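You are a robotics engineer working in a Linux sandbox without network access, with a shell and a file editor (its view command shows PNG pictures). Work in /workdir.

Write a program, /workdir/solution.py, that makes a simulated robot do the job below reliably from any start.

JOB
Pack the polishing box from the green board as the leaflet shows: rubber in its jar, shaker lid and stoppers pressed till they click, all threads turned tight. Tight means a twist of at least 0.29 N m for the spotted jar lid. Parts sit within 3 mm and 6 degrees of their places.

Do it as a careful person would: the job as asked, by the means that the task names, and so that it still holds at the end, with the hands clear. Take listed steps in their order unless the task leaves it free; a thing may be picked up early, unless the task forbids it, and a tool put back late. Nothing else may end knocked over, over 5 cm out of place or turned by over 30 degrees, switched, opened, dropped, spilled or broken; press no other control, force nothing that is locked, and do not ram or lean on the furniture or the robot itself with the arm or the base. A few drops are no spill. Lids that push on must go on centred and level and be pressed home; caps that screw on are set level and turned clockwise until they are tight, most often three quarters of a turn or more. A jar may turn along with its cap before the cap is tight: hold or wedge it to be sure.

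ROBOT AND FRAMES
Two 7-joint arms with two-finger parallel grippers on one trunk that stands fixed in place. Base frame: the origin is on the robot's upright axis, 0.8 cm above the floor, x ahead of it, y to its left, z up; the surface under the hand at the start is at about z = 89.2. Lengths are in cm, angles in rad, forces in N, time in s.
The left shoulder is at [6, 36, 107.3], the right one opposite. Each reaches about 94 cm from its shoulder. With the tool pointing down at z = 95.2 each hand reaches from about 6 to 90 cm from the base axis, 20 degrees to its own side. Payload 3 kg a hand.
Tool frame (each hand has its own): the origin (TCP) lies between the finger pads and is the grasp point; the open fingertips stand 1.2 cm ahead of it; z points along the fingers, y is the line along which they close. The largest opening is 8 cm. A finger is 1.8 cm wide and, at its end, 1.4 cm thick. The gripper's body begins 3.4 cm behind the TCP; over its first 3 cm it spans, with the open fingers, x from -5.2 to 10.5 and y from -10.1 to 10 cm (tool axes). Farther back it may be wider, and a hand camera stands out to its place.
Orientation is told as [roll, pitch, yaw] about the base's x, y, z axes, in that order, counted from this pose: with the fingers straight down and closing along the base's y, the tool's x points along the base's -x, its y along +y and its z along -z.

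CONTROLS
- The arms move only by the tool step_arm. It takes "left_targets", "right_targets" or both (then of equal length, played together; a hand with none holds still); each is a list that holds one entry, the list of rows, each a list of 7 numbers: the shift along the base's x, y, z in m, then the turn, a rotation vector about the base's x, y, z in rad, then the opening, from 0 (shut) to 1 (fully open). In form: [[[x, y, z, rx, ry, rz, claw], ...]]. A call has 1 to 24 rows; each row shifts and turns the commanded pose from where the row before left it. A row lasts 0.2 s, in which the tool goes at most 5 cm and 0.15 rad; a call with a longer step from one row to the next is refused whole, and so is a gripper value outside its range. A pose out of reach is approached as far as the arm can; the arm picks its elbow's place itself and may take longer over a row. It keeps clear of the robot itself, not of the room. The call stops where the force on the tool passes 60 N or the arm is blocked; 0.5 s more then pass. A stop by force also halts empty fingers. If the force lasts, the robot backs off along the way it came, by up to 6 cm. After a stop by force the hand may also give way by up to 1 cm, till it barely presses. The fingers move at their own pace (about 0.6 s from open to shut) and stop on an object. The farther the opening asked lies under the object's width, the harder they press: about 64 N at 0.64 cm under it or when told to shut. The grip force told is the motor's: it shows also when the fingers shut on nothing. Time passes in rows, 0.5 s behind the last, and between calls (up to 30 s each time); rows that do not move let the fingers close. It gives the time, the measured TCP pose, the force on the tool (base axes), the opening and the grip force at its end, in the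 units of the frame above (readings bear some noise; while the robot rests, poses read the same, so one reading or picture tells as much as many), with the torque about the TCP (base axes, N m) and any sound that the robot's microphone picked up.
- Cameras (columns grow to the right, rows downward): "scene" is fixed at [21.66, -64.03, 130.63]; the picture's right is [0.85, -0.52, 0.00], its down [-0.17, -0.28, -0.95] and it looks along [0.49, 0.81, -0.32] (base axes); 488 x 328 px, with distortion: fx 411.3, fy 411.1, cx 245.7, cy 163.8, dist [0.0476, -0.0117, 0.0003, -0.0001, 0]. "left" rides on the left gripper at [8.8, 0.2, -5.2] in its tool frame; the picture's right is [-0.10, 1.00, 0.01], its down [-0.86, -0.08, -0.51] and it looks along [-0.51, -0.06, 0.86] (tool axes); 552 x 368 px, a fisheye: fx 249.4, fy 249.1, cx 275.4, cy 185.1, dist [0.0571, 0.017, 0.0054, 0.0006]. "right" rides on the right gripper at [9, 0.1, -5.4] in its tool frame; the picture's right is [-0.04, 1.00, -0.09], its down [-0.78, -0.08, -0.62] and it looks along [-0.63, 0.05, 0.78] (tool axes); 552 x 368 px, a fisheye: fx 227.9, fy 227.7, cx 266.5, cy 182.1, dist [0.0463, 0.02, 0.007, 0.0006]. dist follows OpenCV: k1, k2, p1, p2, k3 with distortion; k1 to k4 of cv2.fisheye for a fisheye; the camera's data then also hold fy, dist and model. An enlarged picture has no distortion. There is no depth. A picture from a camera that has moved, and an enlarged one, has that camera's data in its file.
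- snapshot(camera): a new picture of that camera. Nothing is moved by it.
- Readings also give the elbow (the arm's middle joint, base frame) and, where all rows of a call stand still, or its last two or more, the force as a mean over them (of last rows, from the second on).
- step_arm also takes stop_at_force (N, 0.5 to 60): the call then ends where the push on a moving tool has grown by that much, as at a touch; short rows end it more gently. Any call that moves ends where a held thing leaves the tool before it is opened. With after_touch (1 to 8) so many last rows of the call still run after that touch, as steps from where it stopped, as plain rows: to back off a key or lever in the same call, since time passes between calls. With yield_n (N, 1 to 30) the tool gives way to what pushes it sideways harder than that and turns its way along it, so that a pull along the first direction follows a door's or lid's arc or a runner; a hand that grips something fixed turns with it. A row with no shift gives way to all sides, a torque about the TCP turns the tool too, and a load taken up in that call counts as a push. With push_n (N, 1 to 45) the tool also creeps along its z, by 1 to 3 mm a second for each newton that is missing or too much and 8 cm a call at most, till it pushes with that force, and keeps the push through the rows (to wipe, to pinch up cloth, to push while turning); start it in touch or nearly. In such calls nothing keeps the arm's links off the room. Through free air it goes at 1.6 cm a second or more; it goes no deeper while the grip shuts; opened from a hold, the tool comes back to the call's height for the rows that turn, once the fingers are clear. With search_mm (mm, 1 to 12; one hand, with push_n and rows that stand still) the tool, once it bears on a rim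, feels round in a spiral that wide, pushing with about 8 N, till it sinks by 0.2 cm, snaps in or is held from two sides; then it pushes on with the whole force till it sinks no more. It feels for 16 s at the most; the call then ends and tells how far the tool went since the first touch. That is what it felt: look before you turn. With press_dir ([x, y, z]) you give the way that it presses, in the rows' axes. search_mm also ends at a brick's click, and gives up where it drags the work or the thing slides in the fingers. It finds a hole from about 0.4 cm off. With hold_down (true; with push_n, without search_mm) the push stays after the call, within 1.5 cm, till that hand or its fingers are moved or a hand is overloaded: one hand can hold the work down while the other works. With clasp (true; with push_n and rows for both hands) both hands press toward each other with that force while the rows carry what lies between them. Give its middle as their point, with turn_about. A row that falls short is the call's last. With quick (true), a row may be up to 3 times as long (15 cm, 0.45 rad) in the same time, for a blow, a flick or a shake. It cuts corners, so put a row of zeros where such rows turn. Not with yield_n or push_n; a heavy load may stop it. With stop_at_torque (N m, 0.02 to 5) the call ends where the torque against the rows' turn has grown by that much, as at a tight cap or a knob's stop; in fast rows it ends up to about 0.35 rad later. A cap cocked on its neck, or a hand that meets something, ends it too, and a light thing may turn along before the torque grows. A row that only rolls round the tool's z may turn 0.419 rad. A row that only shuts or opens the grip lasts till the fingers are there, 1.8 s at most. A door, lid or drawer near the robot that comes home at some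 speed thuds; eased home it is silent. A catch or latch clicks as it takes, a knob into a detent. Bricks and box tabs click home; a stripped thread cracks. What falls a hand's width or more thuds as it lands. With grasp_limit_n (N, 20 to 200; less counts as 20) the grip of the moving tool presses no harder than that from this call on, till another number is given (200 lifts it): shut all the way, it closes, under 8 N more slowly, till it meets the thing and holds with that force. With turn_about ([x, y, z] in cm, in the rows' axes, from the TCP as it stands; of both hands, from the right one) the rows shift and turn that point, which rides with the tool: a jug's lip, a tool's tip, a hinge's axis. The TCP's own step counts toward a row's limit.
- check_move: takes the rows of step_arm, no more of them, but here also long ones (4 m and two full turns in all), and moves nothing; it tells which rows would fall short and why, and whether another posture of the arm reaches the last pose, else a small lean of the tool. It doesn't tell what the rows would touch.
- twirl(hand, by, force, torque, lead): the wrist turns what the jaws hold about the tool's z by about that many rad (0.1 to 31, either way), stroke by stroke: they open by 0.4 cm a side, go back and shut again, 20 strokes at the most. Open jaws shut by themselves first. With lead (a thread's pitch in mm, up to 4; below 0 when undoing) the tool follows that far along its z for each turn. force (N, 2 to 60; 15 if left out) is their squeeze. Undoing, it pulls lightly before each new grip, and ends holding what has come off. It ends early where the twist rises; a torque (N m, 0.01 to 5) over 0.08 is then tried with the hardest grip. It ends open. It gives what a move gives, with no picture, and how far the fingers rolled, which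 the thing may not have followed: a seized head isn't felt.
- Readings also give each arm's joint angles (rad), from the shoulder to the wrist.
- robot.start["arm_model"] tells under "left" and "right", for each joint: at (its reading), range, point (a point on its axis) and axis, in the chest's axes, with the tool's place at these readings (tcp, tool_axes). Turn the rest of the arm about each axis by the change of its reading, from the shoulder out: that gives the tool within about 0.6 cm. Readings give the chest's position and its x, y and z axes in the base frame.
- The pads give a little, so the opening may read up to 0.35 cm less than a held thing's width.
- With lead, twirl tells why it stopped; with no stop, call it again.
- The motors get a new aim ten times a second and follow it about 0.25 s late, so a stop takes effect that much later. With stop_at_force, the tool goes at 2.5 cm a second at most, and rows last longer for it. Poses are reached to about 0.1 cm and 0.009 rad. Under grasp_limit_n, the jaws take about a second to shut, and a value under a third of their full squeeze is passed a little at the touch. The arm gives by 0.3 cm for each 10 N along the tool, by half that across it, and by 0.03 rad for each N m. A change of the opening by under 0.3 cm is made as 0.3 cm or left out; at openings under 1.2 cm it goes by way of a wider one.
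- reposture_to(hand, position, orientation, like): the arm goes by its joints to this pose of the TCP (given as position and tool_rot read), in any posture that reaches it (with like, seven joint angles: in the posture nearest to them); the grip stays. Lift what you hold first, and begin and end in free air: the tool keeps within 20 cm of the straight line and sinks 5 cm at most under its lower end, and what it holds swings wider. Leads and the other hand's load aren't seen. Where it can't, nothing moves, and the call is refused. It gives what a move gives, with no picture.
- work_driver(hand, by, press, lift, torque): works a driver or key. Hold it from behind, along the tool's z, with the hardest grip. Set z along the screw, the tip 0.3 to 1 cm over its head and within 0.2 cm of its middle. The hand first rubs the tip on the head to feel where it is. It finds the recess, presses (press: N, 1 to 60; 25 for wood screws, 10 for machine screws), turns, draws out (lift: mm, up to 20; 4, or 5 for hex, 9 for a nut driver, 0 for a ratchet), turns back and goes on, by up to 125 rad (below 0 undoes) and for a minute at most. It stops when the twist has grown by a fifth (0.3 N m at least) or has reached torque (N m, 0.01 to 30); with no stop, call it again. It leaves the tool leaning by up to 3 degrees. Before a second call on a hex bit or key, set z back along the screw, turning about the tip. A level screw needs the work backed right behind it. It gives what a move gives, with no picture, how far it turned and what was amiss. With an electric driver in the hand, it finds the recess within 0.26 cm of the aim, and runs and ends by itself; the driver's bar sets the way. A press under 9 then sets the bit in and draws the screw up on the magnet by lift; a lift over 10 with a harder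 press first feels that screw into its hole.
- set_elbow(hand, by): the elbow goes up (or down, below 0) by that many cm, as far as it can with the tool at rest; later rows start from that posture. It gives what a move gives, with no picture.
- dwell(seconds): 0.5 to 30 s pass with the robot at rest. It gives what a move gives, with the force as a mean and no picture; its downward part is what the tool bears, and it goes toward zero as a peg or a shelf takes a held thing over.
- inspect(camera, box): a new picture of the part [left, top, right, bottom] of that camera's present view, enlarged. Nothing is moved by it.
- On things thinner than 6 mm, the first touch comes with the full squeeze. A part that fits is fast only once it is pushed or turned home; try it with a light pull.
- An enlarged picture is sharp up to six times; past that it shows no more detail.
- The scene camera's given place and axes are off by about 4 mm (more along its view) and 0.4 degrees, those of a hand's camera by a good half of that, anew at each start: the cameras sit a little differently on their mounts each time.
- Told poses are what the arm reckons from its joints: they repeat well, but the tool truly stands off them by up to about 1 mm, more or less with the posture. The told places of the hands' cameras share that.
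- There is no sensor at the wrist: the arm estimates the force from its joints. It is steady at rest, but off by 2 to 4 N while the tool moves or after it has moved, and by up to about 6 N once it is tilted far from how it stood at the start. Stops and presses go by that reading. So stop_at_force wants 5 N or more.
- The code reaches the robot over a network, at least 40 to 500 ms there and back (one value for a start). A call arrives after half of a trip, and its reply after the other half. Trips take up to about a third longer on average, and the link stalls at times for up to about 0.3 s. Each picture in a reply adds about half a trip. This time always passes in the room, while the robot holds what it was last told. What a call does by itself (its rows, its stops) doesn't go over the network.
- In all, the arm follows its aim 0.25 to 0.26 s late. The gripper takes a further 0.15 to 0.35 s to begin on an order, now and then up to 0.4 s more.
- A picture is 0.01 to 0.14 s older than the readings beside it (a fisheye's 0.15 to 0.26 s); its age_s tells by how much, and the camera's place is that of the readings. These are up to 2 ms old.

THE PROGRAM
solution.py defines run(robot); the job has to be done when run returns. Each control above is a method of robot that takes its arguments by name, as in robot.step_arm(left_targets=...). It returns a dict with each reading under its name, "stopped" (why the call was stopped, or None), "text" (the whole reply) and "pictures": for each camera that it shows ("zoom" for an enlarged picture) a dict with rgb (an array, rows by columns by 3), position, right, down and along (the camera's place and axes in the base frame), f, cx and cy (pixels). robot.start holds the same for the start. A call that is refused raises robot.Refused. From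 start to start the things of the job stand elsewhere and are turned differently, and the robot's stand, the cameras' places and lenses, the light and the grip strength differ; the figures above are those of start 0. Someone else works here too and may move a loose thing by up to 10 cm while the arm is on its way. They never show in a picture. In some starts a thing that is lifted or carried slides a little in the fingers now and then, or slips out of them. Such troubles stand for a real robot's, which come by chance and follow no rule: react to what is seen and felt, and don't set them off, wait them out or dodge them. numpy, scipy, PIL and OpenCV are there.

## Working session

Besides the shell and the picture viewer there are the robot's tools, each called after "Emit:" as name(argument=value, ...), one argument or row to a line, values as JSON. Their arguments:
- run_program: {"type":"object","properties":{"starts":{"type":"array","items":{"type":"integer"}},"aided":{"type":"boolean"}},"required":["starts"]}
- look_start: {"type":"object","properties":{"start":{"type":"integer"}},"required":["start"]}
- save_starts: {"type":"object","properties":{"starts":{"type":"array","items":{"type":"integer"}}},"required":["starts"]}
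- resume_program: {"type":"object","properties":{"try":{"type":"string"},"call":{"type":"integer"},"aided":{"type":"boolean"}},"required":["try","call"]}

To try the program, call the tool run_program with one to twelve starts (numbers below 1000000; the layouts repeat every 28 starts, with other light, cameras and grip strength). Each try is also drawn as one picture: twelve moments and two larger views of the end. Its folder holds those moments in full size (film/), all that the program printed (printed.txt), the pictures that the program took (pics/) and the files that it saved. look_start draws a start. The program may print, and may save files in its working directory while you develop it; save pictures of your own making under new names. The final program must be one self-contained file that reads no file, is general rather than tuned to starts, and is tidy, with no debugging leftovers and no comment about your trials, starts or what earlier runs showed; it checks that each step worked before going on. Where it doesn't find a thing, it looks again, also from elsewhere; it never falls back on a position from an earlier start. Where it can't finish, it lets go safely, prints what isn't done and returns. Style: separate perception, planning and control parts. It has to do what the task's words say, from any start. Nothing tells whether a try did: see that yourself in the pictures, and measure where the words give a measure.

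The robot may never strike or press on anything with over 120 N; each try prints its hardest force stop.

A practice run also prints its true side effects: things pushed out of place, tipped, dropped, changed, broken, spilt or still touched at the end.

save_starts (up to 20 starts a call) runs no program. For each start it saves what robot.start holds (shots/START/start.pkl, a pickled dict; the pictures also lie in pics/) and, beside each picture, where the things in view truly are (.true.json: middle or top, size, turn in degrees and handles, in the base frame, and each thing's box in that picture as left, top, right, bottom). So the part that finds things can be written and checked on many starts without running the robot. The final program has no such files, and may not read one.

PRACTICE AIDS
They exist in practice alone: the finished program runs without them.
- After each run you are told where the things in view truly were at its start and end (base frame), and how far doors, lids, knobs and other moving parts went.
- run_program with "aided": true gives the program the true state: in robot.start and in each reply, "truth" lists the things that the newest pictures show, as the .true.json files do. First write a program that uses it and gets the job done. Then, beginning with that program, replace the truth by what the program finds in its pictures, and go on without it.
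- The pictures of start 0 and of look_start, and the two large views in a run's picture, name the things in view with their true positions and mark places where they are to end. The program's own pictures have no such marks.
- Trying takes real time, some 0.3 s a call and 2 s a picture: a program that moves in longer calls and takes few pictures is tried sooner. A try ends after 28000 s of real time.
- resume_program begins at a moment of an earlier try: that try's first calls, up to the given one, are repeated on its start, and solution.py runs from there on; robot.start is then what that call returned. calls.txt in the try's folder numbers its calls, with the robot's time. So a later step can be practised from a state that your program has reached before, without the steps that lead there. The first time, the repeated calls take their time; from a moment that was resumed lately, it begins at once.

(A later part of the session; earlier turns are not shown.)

```bash
cd /workdir && cat src/72_lookout.py src/74_handler.py
```

```text
class Lookout:
    """Carries the cameras about and keeps the scene up to date."""

    OUTSKIRTS = [(-26, 2), (26, -2), (0, -16), (36, -20), (-36, -16), (38, 18), (-34, 20), (0, 4)]

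    def __init__(self, body, scene):
        self.body, self.scene = body, scene

    def survey(self, pictures):
        """Finds the box, how the cameras sit, the leaflet, the parts and what else stands about."""
        scene = self.scene
        first = self.spot_box([View(picture) for picture in pictures.values()])
        self.feel_deck(first)
        areas = [self.view_side(name) for name in sorted(HANDS, key=lambda name: name != first.name)]
        views = sum(areas, [])
        scene.leaflet = find_leaflet(views, scene.leaflet) or scene.leaflet
        doubtful = []
        for part in scene.parts:
            score, pose = Finder(scene, part, views).search()
            part.pose = pose if score > FAINT else None
            doubtful += [part] * bool(score < SURE)
        for part in doubtful:
            self.locate(part)
        scene.clutter = np.vstack([find_clutter(scene, views) for views in areas])

    def spot_box(self, wide):
        """Finds the box roughly, from other places too if need be; gives the hand that saw it."""
        for name, across in ((None, 0), ("right", -10), ("left", 10), ("right", -40), ("left", 40)):
            if name:
                hand = self.body.choose(name)
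                hand.go(sum(self.body.way(hand, Pose([50, across, 130], DOWN)), []), rest=2)
                wide.append(hand.wide_picture())
            guess = find_baize(wide, BOARD_HEIGHT)
            if guess:
                self.scene.place_box(guess)
                hand = self.body.choose(self.body.nearest(guess.p))
                box = find_box(self.view_box(hand, -0.2, 33), guess)
                if box:
                    self.scene.place_box(box)
                    return hand
        raise Setback("the box was not found")

    def feel_deck(self, hand):
        """Finds the box's height by touching its deck."""
        box = self.scene.box
        spot = box.apply([-2 * hand.model.side, 0, DECK + TIP + 2])
        hover = Pose(spot, tool_axes(0 * Z, heading_of(spot - hand.model.shoulder)))
        hand.go(sum(self.body.way(hand, hover), []), rest=1)
        if hand.feel(-4 * Z, 1.2, 2, 2.8) < 0.3:
            raise Setback("the deck of the box was not felt")
        self.scene.place_box(Pose([*box.p[:2], hand.pose.p[2] - TIP - DECK], box.R))

    def view_side(self, name):
        """Views of this hand's side of the board; they and its views of the box also tell how its camera sits."""
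        hand = self.body.choose(name)
        of_box = [self.view_box(hand, *angle) for angle in ((1.1, 33), (-0.2, 26), (-1.5, 30), (-2.8, 34))]
        views = self.view_area(self.scene.box.apply([-26 * hand.model.side, 2 * hand.model.side, 0]), name)
        hand.lens_offset, box = calibrate(of_box + views, self.scene.box)
        self.scene.place_box(box)
        for view in views:
            view.pose = view.told * hand.lens_offset
        return views

    def view_box(self, hand, spin, distance):
        middle = self.scene.box.apply(DECK * Z)
        heading = heading_of(middle - hand.model.shoulder)
        axes = tool_axes(-0.15 * level(heading + np.pi / 2), heading + hand.model.side * spin)
        return self.body.look(hand, middle, 14, distance, axes @ GAZE, axes)

    def follow_box(self):
        """Finds box and board anew after they may have been pushed."""
        scene, hand = self.scene, self.body.working
        for spin in (-0.2, 1.1, -1.5):
            box = track_frame(scene, scene.box, box_edges(scene, 0.15), self.view_box(hand, spin, 33))
            board = track_frame(scene, scene.board, board_edges(0.15), hand.picture(scene.board.p, 34))
            if box and board:
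                return scene.shift(board, box)
        raise Setback("the box was lost from sight")

    def view_area(self, middle, name=None, radius=23, distance=42):
        """Three views of an area from different directions."""
        hand = self.body.choose(name or self.body.nearest(middle))
        sights = np.array([[0, 0, -1], [0.42, 0.25, -1], [-0.2, 0.5, -1]]) * [hand.model.side, 1, 1]
        return [self.body.look(hand, middle, radius, distance, self.scene.board.R @ sight) for sight in sights]

    def examine(self, part, place):
        """Looks for the part closely at this place; gives the best match and its pose."""
        return Finder(self.scene, part, self.view_area(place, None, 13, 30)).search()

    def sightings(self, part):
        """Close looks for the part: where it was last, round there, then all over the table."""
        last = [] if part.pose is None else [np.r_[part.pose.p[:2], self.scene.ground(part.pose.p[None]) + 1]]
        yield from (self.examine(part, place) for place in last)
        for middle in last + [self.scene.board.apply([*place, 0]) for place in self.OUTSKIRTS]:
            score, pose = Finder(self.scene, part, self.view_area(middle)).search()
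            if score > FAINT:
                yield self.examine(part, pose.p)

    def locate(self, part):
        """Finds the part anew: at the first sighting that is likely enough after its mishaps, else at the best one."""
        best = FAINT, None
        for sighting in self.sightings(part):
            best = max(best, sighting, key=lambda pair: pair[0])
            if best[0] > min(LIKELY + 0.07 * len(part.mishaps), SURE):
                break
        if best[1] is None:
            raise Setback(f"the {part.kind.name} was not found")
        self.scene.place_part(part, best[1])

    def confirm(self, part, depth):
        """Checks by eye that a part that was felt to go into its seat, by depth, is there; else finds where it is."""
        hand = self.body.working
        if Finder(self.scene, part, [hand.picture(part.pose.p, 8)], True).shows_down(depth):
            return
        views = self.view_area(part.pose.p, hand.name, 13, 30)
        if not Finder(self.scene, part, views, True).shows_down(depth):
            score, pose = Finder(self.scene, part, views).search()
            part.pose = pose if score > LIKELY else part.pose

    def review(self):
        """Looks the box over; a part that has left its place counts as not packed."""
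        scene = self.scene
        views = self.view_area(scene.box.apply(DECK * Z), self.body.working.name, 17, 36)
        covered = [RUBBER] + [step.host for step in scene.done]
        for part, step in [(part, part.packed) for part in scene.parts if part.packed and part.kind not in covered]:
            if not Finder(scene, part, views, True).shows_down(2 * step.depth, FAINT):
                part.packed = None
                self.locate(part)
                part.packed = step if scene.is_seated(step, part.pose) else None


class Shifted(Setback):
    """The part lies otherwise than was planned for; the scene already tells how."""


class Handling:
    """One move of one part, as a hand carries it out."""

    def __init__(self, body, scene, move):
        self.body, self.scene, self.move, self.part = body, scene, move, move.part
        self.hand = body.choose(move.reaches[0].hand)
        self.relief = Relief(scene, self.part)
        self.bumped = False

    def is_possible(self):
        """Whether the fingers' ways in and out are free, and the arm agrees that it gets to pick and place."""
        hand, (pick, place) = self.hand, (reach.tool for reach in self.move.reaches[:2])
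        for reach in self.move.reaches[:2]:
            way = [reach.tool.shifted(height * retreat_of(reach.tool)) for height in (0.6, 1.2, 2.0, 3.0)]
            if self.relief.room(hand.model, *stack(way), reach.opening).min() < LEAST_ROOM:
                return False
        up, across, down = self.body.way(hand, pick)
        lift, over, lower = route(hand.model, self.relief, pick, place, self.laden(pick.inverse() * self.part.pose))
        return hand.reaches(up + across, down[-2:] + lift[-1:], over, lower)

    def laden(self, held):
        return np.vstack([self.hand.cloud, held.apply(self.part.kind.shape.skin[::15])])

    def approach(self, opening):
        """Hovers over the part, having checked on the way how it lies; gives the tool's pose at the part."""
        hand, part, reach = self.hand, self.part, self.move.reaches[0]
        planned, back = part.pose, retreat_of(reach.tool)
        height = planned.apply(part.kind.shape.skin)[:, 2].max() + 2.4 - reach.tool.p[2]
        hand.opening = opening
        up, across, down = self.body.way(hand, reach.tool.shifted(height * back))
        views = []
        for poses, radius in ((up + across, 12), (down, 7)):
            hand.go(poses, rest=2)
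            views.append(hand.picture(planned.p, radius))
            pose = Finder(self.scene, part, views, True).recheck()
            if pose is None:
                part.mishaps += (reach.tool,)
                raise Setback(f"the {part.kind.name} is not where it was")
        part.pose = Pose(pose.p, part.kind.shape.aligned(pose.R, planned.R))
        centred = part.pose * planned.inverse() * reach.tool
        for share in (0, 0.5, 1) if part.pose.is_near(planned, 0.8, 0.3) else ():
            tool = centred.toward(reach.tool, share)
            way = stack([tool.shifted(rise * back) for rise in steps(0, height, 1)])
            room = min(*self.relief.room(hand.model, *way, opening), hand.model.postures(*way).spare[0])
            if room >= 0 and tool.is_near(centred, 0.13, 0.07):
                hand.settle(tool.shifted(height * back), 0.08)
                return tool
        raise Shifted(f"the {part.kind.name} has shifted")


class Drag(Handling):
    """Slides the part along, with the shut fingertips on its top."""

    def run(self):
        hand, (start, end) = self.hand, (reach.tool for reach in self.move.reaches)
        gap = norm(self.approach(0.0).p - hand.pose.p)
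        self.bumped = hand.feel(-(gap + 0.6) * Z, gap) > 0.15
        if self.bumped:
            push = np.clip(hand.force[2] + 8, 5, 14)
            hand.follow([end.shifted(hand.aim.p - start.p)], 0.4, push_n=push, press_dir=[0, 0, -1])
        hand.follow([hand.aim.shifted(Z)], 0.5)
        self.body.rise(hand)


class Carry(Handling):
    """Takes the part, brings it to its seat and lets go; held is its pose in the tool's frame."""

    held = None

    def run(self):
        self.take()
        self.body.heard_click()
        self.part.carries += 1
        try:
            self.bring(self.move.seat, self.move.reaches[1].tool)
        except Setback:
            self.part.mishaps += (self.move.reaches[1].tool,)
            if self.holds():
                self.set_aside()
            raise

    def holds(self):
        return self.hand.opening == 0 and -0.6 < self.hand.width - self.move.grasp.width < 0.35

    def take(self):
        hand, part, reach = self.hand, self.part, self.move.reaches[0]
        tool = self.approach(widest_opening(self.relief, reach.tool, reach.opening, 2.4))
        shift = tool.p - hand.pose.p
        if hand.feel(shift, 1.1, norm(shift)) < 0.3:
            self.held = squared(part.kind.shape, hand.pose.inverse() * part.pose, self.move.grasp)
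            hand.grip(part.kind.squeeze)
        if not self.holds():
            part.mishaps += (tool,)
            self.release()
            raise Setback(f"the {part.kind.name} was missed")

    def regard(self, target, radius):
        """Measures how the part lies between the pads, in a picture that also shows the target."""
        if not self.holds():
            raise Setback(f"the {self.part.kind.name} slipped out")
        view = self.hand.picture(target, radius)
        self.held = Finder(self.scene, self.part, [view], True).in_hand(self.held, self.bumped)
        return view

    def haul(self, poses, stride=2.5):
        try:
            self.hand.go(poses, stride, 2)
        finally:
            self.part.pose = self.hand.pose * self.held

    def tool_for(self, pose, like):
        """The tool pose, turned about as like is, that puts the held part at this pose."""
        return Pose(pose.p, self.part.kind.shape.aligned(pose.R, like.R @ self.held.R)) * self.held.inverse()

    def bring(self, seat, place):
        """Lifts the part, carries it over the seat, lowers it in and lets go."""
        hand, above = self.hand, (seat.depth + 0.9) * Z
        self.haul(route(hand.model, self.relief, hand.aim, place, self.laden(self.held))[0], 1.0)
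        hover = self.tool_for(seat.pose, place).shifted(above + 1.5 * Z)
        _, across, down = route(hand.model, self.relief, hand.aim, hover, self.laden(self.held))
        self.haul(across + down)
        for _ in range(4):
            place = self.aim(seat, above)
            if self.lower(seat, place):
                self.part.pose = Pose(seat.pose.p, place.R @ self.held.R) if seat.step is None else seat.pose
                return self.release()
            self.bumped = True
            self.haul([hand.aim.shifted((place.p[2] - hand.pose.p[2] + 0.5) * Z + above)], 0.5)
        raise Setback(f"the {self.part.kind.name} did not go into its place")

    def aim(self, seat, above):
        """Brings the part to hover over the seat, as one picture shows both; gives the tool's pose at the seat."""
        hand = self.hand
        for _ in range(4):
            view = self.regard(self.part.pose.p - 0.4 * self.part.kind.shape.height * Z, 8)
            place = self.tool_for(sighted_place(self.scene, seat, view), hand.pose)
            room = self.relief.room(hand.model, *stack([place.shifted(above)]), hand.width)[0]
            if room < -0.2 or not place.is_near(hand.pose, np.inf, 0.35):
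                raise Setback(f"the {self.part.kind.name} has turned in the fingers")
            steady = place.shifted(above).is_near(hand.pose, 0.2, 0.04)
            hand.settle(place.shifted(above))
            self.part.pose = hand.pose * self.held
            if steady:
                break
        return place

    def lower(self, seat, place):
        """Lowers the part by feel, searching round where it catches; tells whether it bears at the right depth."""
        hand = self.hand
        if self.part.kind.soft and seat.step:
            stop = self.relief.finger_sinkage(*stack([place]), hand.width + 2 * GAP, 0.25)[0, 0] + 0.15
            return hand.feel((place.p[2] + np.clip(stop, 0, seat.short) - hand.pose.p[2]) * Z, 0.9) < 1
        left, highest = hand.pose.p[2] - place.p[2], seat.short + (min((seat.depth - seat.short) / 2, 0.6) or 0.6)
        leeway = 0.5 if seat.step and seat.step.host else 1.5
        if hand.feel(-(left + leeway + 0.3) * Z, left - seat.depth, left - seat.short, left + 0.4) < 0.15:
            return False
        for _ in range(2 if seat.depth else 0):
            caught = hand.pose.p[2]
            if caught - place.p[2] > highest:
                self.bumped = True
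                hand.push(12, search_mm=3)
            if caught - hand.pose.p[2] < 0.2:
                break
        off = hand.pose.p - place.p
        return hand.clicked or (-leeway < off[2] < highest and norm(off[:2]) < leeway)

    def release(self):
        hand = self.hand
        if hand.opening == 0:
            hand.open(widest_opening(self.relief, hand.pose, min(hand.width + 2 * GAP, WIDEST), 1.4))
        hand.follow([hand.aim.shifted(2 * retreat_of(hand.aim))], 0.7)
        self.body.rise(hand)

    def set_aside(self):
        """Puts the held part down wherever that can be done, or else back where it was."""
        hand = self.hand
        planner = Planner(self.scene, {hand.name: hand.model}, self.part, [Grasp(self.held.inverse(), hand.width, 0)])
        pick = self.move.reaches[0].tool
        try:
            self.bring(*planner.unloading(hand.name) or (Seat(pick * self.held, short=1.0), pick))
        finally:
            if self.holds():
                hand.feel(-CRUISE * Z)
                self.release()
```

```bash
cd /workdir && cat src/70_hand.py src/76_finish.py src/78_job.py
```

```text
# ======================================================================================
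# Control
# ======================================================================================

class Setback(Exception):
    """A step did not go as planned; the caller looks again and retries."""


SAG = 1.2


class Hand:
    """Drives one arm and its camera."""

    def __init__(self, robot, readings, name):
        self.robot, self.readings, self.name = robot, readings, name
        self.model = ArmModel(robot.start["arm_model"][name], np.array(readings["chest position"]))
        self.lens = View(robot.start["pictures"][name])
        self.mount = self.pose.inverse() * self.lens.told
        self.lens_offset = Pose()
        self.aim, self.opening = self.pose, min(self.width, WIDEST)
        self.home = Pose(self.model.shoulder + [32, 16 * self.model.side, 15], DOWN)
        self.first_joints, self.clicked = self.reading("joint angles"), False

    def reading(self, key):
        return np.array(self.readings[f"{self.name}_{key}"], float)

    @property
    def pose(self):
        return Pose(self.reading("position"), Rotation.from_euler("xyz", self.reading("tool_rot")).as_matrix() @ DOWN)

    @property
    def force(self):
        return self.reading("ft_force")

    @property
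    def twist(self):
        return -self.reading("moment") @ self.pose.axis

    @property
    def width(self):
        return float(self.reading("grip_width"))

    @property
    def sag(self):
        return self.model.sag(self.pose, self.reading("elbow"))

    @property
    def is_parked(self):
        return self.pose.is_near(self.home, 2, 0.2)

    @property
    def cloud(self):
        return np.vstack([BODY_CLOUD, cloud_of(finger_boxes(self.width) + finger_boxes(self.opening), 1.0)])

    def order(self, control, **arguments):
        """Calls one of the robot's controls and takes over the readings."""
        try:
            reply = getattr(self.robot, control)(**arguments)
        except self.robot.Refused as refusal:
            raise Setback(f"the robot refused an order ({refusal})") from refusal
        self.readings.update(reply)
        return reply

    def raise_elbow(self):
        """Brings the elbow, which wanders as the arm moves, back up to where the plans take it to be."""
        joints = self.reading("joint angles")
        if joints[3] < self.model.straight - 0.05:
            self.reposture(joints + np.array([0, -0.4, 0, 0.8, 0, -0.4, 0]))
        if self.sag > SAG:
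            self.order("set_elbow", hand=self.name, by=float(self.sag))

    def reposture(self, joints):
        """Brings the arm as near to these joint angles as the tool's pose allows; the tool swings about on the way."""
        self.order("reposture_to", hand=self.name, position=self.reading("position").tolist(),
                   orientation=self.reading("tool_rot").tolist(), like=joints.tolist())
        self.aim = self.pose

    def rows(self, poses):
        """The rows that lead from the commanded pose through these poses."""
        return [[*((b.p - a.p) / 100).tolist(), *rotvec_of(b.R @ a.R.T).tolist(), float(self.opening / WIDEST)]
                for a, b in zip([self.aim] + poses, poses)]

    def reaches(self, *legs):
        """Whether the arm can go along these runs of poses from where it is."""
        legs = [leg for leg in legs if leg]
        poses = [pose for leg in legs for pose in leg[::-int(np.ceil(len(leg) / (24 // len(legs))))][::-1]]
        try:
            reply = self.robot.check_move(**{f"{self.name}_targets": [self.rows(poses)]})
        except self.robot.Refused:
            return False
        return "every row is in reach" in reply["text"]

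    def send(self, poses, **options):
        """Plays up to 24 poses, one a row; tells whether they ran through."""
        reply = self.order("step_arm", **{f"{self.name}_targets": [self.rows(poses)]}, **options)
        self.clicked |= bool(re.search(r"heard:.*(click|snap)", reply["text"]))
        self.aim = self.pose if reply["stopped"] or "push_n" in options else poses[-1]
        unloaded = norm(self.force) < 8
        if unloaded and not self.aim.is_near(self.pose, 0.35, 0.03):
            self.aim = self.pose
        return not reply["stopped"] and ("out of reach" not in reply["text"] or poses[-1].is_near(self.pose, 0.6, 0.06))

    def follow(self, poses, stride=4.0, rest=0, **options):
        """Goes through the poses, by at most stride cm a row, then rests for so many rows."""
        fine = []
        for a, b in zip([self.aim] + poses, poses):
            count = max(norm(b.p - a.p) / stride, norm(rotvec_of(b.R @ a.R.T)) / 0.148, 1)
            fine += [a.toward(b, t) for t in steps(0, 1, 1 / count)[1:]]
        fine += fine[-1:] * rest
        return all(self.send(fine[i:i + 24], **options) for i in range(0, len(fine), 24))

    def go(self, poses, stride=4.0, rest=0):
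        """Goes through free air."""
        arrived = self.follow(poses, stride, rest) and norm(self.force) < 2.3 * TOUCH
        self.raise_elbow()
        if not arrived:
            raise Setback(f"the {self.name} arm stopped on its way")

    def settle(self, target, within=0.05):
        """Trims the commanded pose till the measured one lies on the target; its height matters less."""
        for gain in (1.0, 0.8, 0.6, 0.6):
            if self.pose.is_near(target, 0.2, 0.013) and norm((target.p - self.pose.p)[:2]) < within:
                return
            trimmed = self.aim.turned(target.R @ self.pose.R.T).shifted(target.p - self.pose.p)
            self.go([self.aim.toward(trimmed, gain)], 0.5, 1)

    def feel(self, shift, *contacts):
        """Goes by this shift unless it touches something, slowly where that is likely; tells how much is left."""
        way, length, start, marks = unit(shift), norm(shift), self.pose, [0.0]
        while marks[-1] < length:
            wary = any(-0.7 < marks[-1] - at < 0.35 for at in contacts)
            marks.append(min(marks[-1] + (0.12 if wary else 0.4), length))
        self.follow([self.aim.shifted(mark * way) for mark in marks[1:]], stop_at_force=TOUCH)
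        return length - (self.pose.p - start.p) @ way

    def push(self, force, rows=4, **options):
        """Pushes straight down."""
        return self.send([self.aim] * rows, push_n=force, press_dir=[0, 0, -1], **options)

    def bear(self, force, lowest):
        """Eases the push on what the hand holds to this force, by the arm's give, unless it sinks below lowest."""
        for _ in range(8):
            lacking = force + self.force
            if norm(lacking) > 3.5 and self.pose.p[2] > lowest:
                self.send([self.aim.shifted(min(0.035 * norm(lacking), 0.7) * unit(lacking))] * 2)

    def open(self, opening):
        self.opening = min(opening, WIDEST)
        self.send([self.aim] * 2)

    def grip(self, force):
        self.opening = 0.0
        self.send([self.aim] * 3, grasp_limit_n=force)

    def picture(self, target, radius):
        """An enlarged picture of the ball round the target."""
        camera = self.pose * self.mount
        centre, distance = self.lens.project(target, camera), norm(target - camera.p)
        half = max(self.lens.focal[0] * np.arctan(radius / distance), 46)
        centre = centre.clip(half / 2, self.lens.size - half / 2)
        low, high = np.maximum(centre - half, 0), np.minimum(centre + half, self.lens.size)
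        reply = self.robot.inspect(camera=self.name, box=[int(v) for v in (*low, *high)])
        view = View(reply["pictures"]["zoom"], self.name, None, self.width, distance)
        view.tool, view.pose = view.told * self.mount.inverse(), view.told * self.lens_offset
        return view

    def wide_picture(self):
        return View(self.robot.snapshot(camera=self.name)["pictures"][self.name], self.name, self.pose, self.width)


class Body:
    """Both arms: one works while the other waits aside."""

    def __init__(self, robot, scene):
        self.scene, readings = scene, dict(robot.start)
        self.hands = {name: Hand(robot, readings, name) for name in HANDS}
        self.arms = {name: hand.model for name, hand in self.hands.items()}

    @property
    def working(self):
        return min(self.hands.values(), key=lambda hand: hand.is_parked)

    def heard_click(self):
        """Whether something has clicked since this was last asked."""
        heard = any(hand.clicked for hand in self.hands.values())
        for hand in self.hands.values():
            hand.clicked = False
        return heard

    def airspace(self):
        """The relief that an empty hand keeps above: higher than any part, wherever that may be."""
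        return Relief(self.scene, floor=CRUISE)

    def way(self, hand, end):
        return route(hand.model, self.airspace(), hand.aim, end, hand.cloud)

    def rise(self, hand):
        hand.follow(self.way(hand, hand.aim)[0], 2.0)
        hand.raise_elbow()

    def park(self, hand):
        if not hand.is_parked:
            hand.go(sum(self.way(hand, hand.home), []))

    def choose(self, name):
        """Gives this hand the table to itself."""
        for other in set(HANDS) - {name}:
            self.park(self.hands[other])
        hand = self.hands[name]
        if hand.sag > 2 * SAG:
            self.park(hand)
            with suppress(Setback):
                hand.reposture(hand.first_joints)
        return hand

    def nearest(self, point):
        return min(HANDS, key=lambda name: norm(point - self.arms[name].shoulder))

    def look(self, hand, target, radius, distance, sight, like=None):
        """Goes to where the hand sees the target about along sight, and takes a picture."""
        hand.opening, insist = 0.0, 0.25 if like is None else 2.0
        like = hand.aim.R if like is None else like
        for pose in viewpoints(hand.model, hand.mount, self.airspace(), target, distance, sight, like, insist)[:30:2]:
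            legs = self.way(hand, pose)
            if hand.reaches(*legs):
                hand.go(sum(legs, []), rest=2)
                return hand.picture(target, radius)
        raise Setback(f"the {hand.name} hand finds no place to look from")


TIGHT, PRESS = 0.29, 45.0
RUN_DOWN, NOTCH, ROCK, MOST_TILT, SLIP = 4.9, 0.04, 0.025, 0.32, 0.8


class Closer:
    """Presses or screws home a part that has been set on its host."""

    def __init__(self, body, scene, part):
        self.body, self.scene, self.part = body, scene, part

    def approach(self, plans, opening):
        """Hovers over the first of the plans, each a hand and its poses, that the arm can carry out."""
        for name, poses in sorted(plans, key=lambda plan: self.body.hands[plan[0]].is_parked):
            hand = self.body.choose(name)
            hand.opening = opening
            legs = self.body.way(hand, poses[0].shifted(1.6 * Z))
            if hand.reaches(*legs, poses):
                hand.go(sum(legs, []), rest=1)
                hand.settle(poses[0].shifted(1.6 * Z), 0.08)
                return hand, poses
        raise Setback(f"no hand gets at the {self.part.kind.name}")

    def press(self):
        """Presses with the shut fingers till the part has clicked."""
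        hand, _ = self.approach(presses(self.scene, self.body.arms, self.part), 0.0)
        if not 0.2 < hand.feel(-2.4 * Z, 1.1, 1.6) < 1.25:
            raise Setback(f"the {self.part.kind.name} is not on its place")
        clicked = False
        for force in (25, PRESS, PRESS, *[None] * 6):
            if clicked or norm(hand.force) > 52:
                break
            if force:
                hand.push(force)
            else:
                hand.send([hand.aim.shifted(-0.12 * Z)] * 2)
            clicked = self.body.heard_click()
        hand.follow([hand.aim.shifted(3 * Z)], 0.7)
        if not clicked:
            raise Setback(f"the {self.part.kind.name} did not click")

    def screw(self):
        """Runs the lid down its thread, then tightens it till the twist is high enough."""
        turned = 0.0
        while turned < RUN_DOWN:
            hand, room = self.take_lid()
            while turned < RUN_DOWN and room >= 2 * STROKE:
                self.twist(hand, 2 * STROKE, 5, push_n=18, press_dir=[0, 0, -1])
                turned, room = turned + 2 * STROKE, room - 2 * STROKE
            self.leave_lid(hand)
        twists = [0.0]
        for push in (25, 16, 30, 20):
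            twists.append(self.tighten(-push * Z))
            if twists[-1] > 1.6 * TIGHT or min(twists[-2:]) > 1.3 * TIGHT:
                return
        raise Setback(f"the {self.part.kind.name} did not get tight")

    def tighten(self, force):
        """Wedges the jar in its pocket and turns the lid on, notch by notch; gives the twist felt."""
        hand, room = self.take_lid()
        before, lowest, twists = hand.twist, hand.pose.p[2] - SLIP, []
        self.wedge(hand, force, lowest)
        while len(twists) < min(room / NOTCH, 20) and hand.pose.p[2] > lowest:
            twists.append(self.twist(hand, NOTCH, 2))
            if np.mean(twists[-2:]) - before > 2 * TIGHT:
                break
        held = hand.pose.p[2] > lowest
        after = self.leave_lid(hand)
        return np.mean(twists[-2:]) - (before + after) / 2 if held else 0.0

    def wedge(self, hand, force, lowest):
        """Tilts the jar under this force till it binds in its pocket: along the jaws, toward the middle of the box."""
        way = turn(-4 * NOTCH * Z) @ hand.pose.R[:, 1]
        axis, moments = np.cross(Z, way) * np.sign(way @ (self.scene.box.p - hand.pose.p)), []
        hand.bear(force, lowest)
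        while len(moments) < MOST_TILT / ROCK and hand.pose.p[2] > lowest:
            self.rock(hand, ROCK * axis)
            hand.bear(force, lowest)
            moments.append(-hand.reading("moment") @ axis)
            if len(moments) > 4 and moments[-1] > np.median(moments) + 0.55:
                return

    @staticmethod
    def rock(hand, rotvec):
        """Tilts the jar by its lid, about its foot."""
        hand.send([hand.aim.turned(turn(rotvec), hand.aim.p - 0.8 * JAR.shape.height * Z)] * 2)

    def take_lid(self):
        """Grips the lid with all force; gives the hand and how far it can turn."""
        width = 2 * self.part.kind.shape.radius
        hand, poses = self.approach(strokes(self.scene, self.body.arms, self.part, width + 1.8), width + 1.8)
        stopped = hand.feel(poses[0].p - hand.pose.p, 1.6) > 0.3
        if not stopped:
            hand.grip(200)
        if stopped or abs(hand.width - width) > 0.4:
            hand.open(width + 1.8)
            raise Setback(f"the {self.part.kind.name} is not on its place")
        return hand, STROKE * (len(poses) - 1)

    @staticmethod
    def twist(hand, angle, rows, **options):
        """Turns clockwise in so many rows; gives the twist at the end."""
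        hand.send([hand.aim.turned(turn(row / rows * angle * hand.pose.axis)) for row in range(1, rows + 1)], **options)
        return hand.twist

    def leave_lid(self, hand):
        """Rights the jar, eases off and lets go; gives the twist that the hand reads without a load."""
        lowest, lean = hand.pose.p[2] - SLIP, lean_and_spin(hand.pose.R)[0]
        count = int(norm(lean) / (3 * ROCK))
        for _ in range(count):
            self.rock(hand, -lean / count)
            hand.bear(-18 * Z, lowest)
        hand.bear(-TOUCH * Z, lowest)
        hand.open(2 * self.part.kind.shape.radius + 1.8)
        idle = hand.twist
        hand.follow([hand.aim.shifted(2.5 * Z)], 0.7)
        return idle


class Packer:
    """Works through the leaflet, looking again and retrying after each setback."""

    def __init__(self, robot):
        self.scene = Scene()
        self.body = Body(robot, self.scene)
        self.lookout = Lookout(self.body, self.scene)

    def work(self):
        for _ in range(2):
            if self.scene.pending(STEPS):
                for group in GROUPS:
                    self.pack(group)
                self.lookout.review()

    def pack(self, group):
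        """Does these steps, whose order is free."""
        for _ in range(20 * len(group)):
            if not self.scene.pending(group):
                return
            self.advance(self.scene.pending(group))
        raise Setback("too many setbacks")

    def next_handling(self, pairs):
        """The best move that brings the part of one of these pairs nearer to the place of its step."""
        def urgency(pair):
            return self.scene.covers(WALLS, pair[1].pose.p), round(pair[1].pose.axis[2])

        for _ in range(3):
            for step, part in sorted(pairs, key=urgency, reverse=True):
                seat = Seat(self.scene.box * step.place, step.depth, step.short, step)
                for move in Planner(self.scene, self.body.arms, part).plan(seat):
                    handling = (Carry if move.grasp else Drag)(self.body, self.scene, move)
                    if handling.is_possible():
                        return handling
            self.lookout.locate(part)
            self.scene.trim_clutter(part.pose.p)
        raise Setback(f"no way was found to fetch the {part.kind.name}")

    def advance(self, pending):
        """Finishes a step whose part is in its place, or else moves a part."""
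        loose = [part for part in self.scene.parts if not part.packed]
        pairs = [(step, part) for step in pending for part in loose if part.kind is step.kind]
        for step, part in pairs:
            if self.scene.is_seated(step, part.pose):
                return self.attempt(part, lambda: self.finish(step, part))
        handling = self.next_handling(pairs)
        self.attempt(handling.part, lambda: self.carry_out(handling))

    def attempt(self, part, action):
        try:
            action()
        except Shifted as setback:
            print(f"Planning anew: {setback}.")
        except Setback as setback:
            print(f"Looking again: {setback}.")
            self.lookout.follow_box()
            self.lookout.locate(part)

    def carry_out(self, handling):
        handling.run()
        if handling.bumped:
            self.lookout.follow_box()
        if handling.move.seat.step:
            self.lookout.confirm(handling.part, handling.move.seat.depth)
        else:
            handling.part.pose = handling.move.seat.pose
            self.lookout.locate(handling.part)

    def finish(self, step, part):
        """Closes the part if it is a lid or a stopper, and ticks off its step."""
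        part.pose = self.scene.box * step.place
        if step.finish:
            getattr(Closer(self.body, self.scene, part), step.finish)()
        part.packed = step
        if step.finish == "screw":
            self.lookout.follow_box()

    def withdraw(self):
        for hand in self.body.hands.values():
            with suppress(Setback):
                self.body.park(hand)


def run(robot):
    packer = Packer(robot)
    try:
        packer.lookout.survey(robot.start["pictures"])
        packer.work()
    except Setback as setback:
        print(f"Stopped: {setback}.")
    packer.withdraw()
    left = [step.name for step in packer.scene.pending(STEPS)]
    print("Not done: " + ", ".join(left) if left else "The box is packed.")
```

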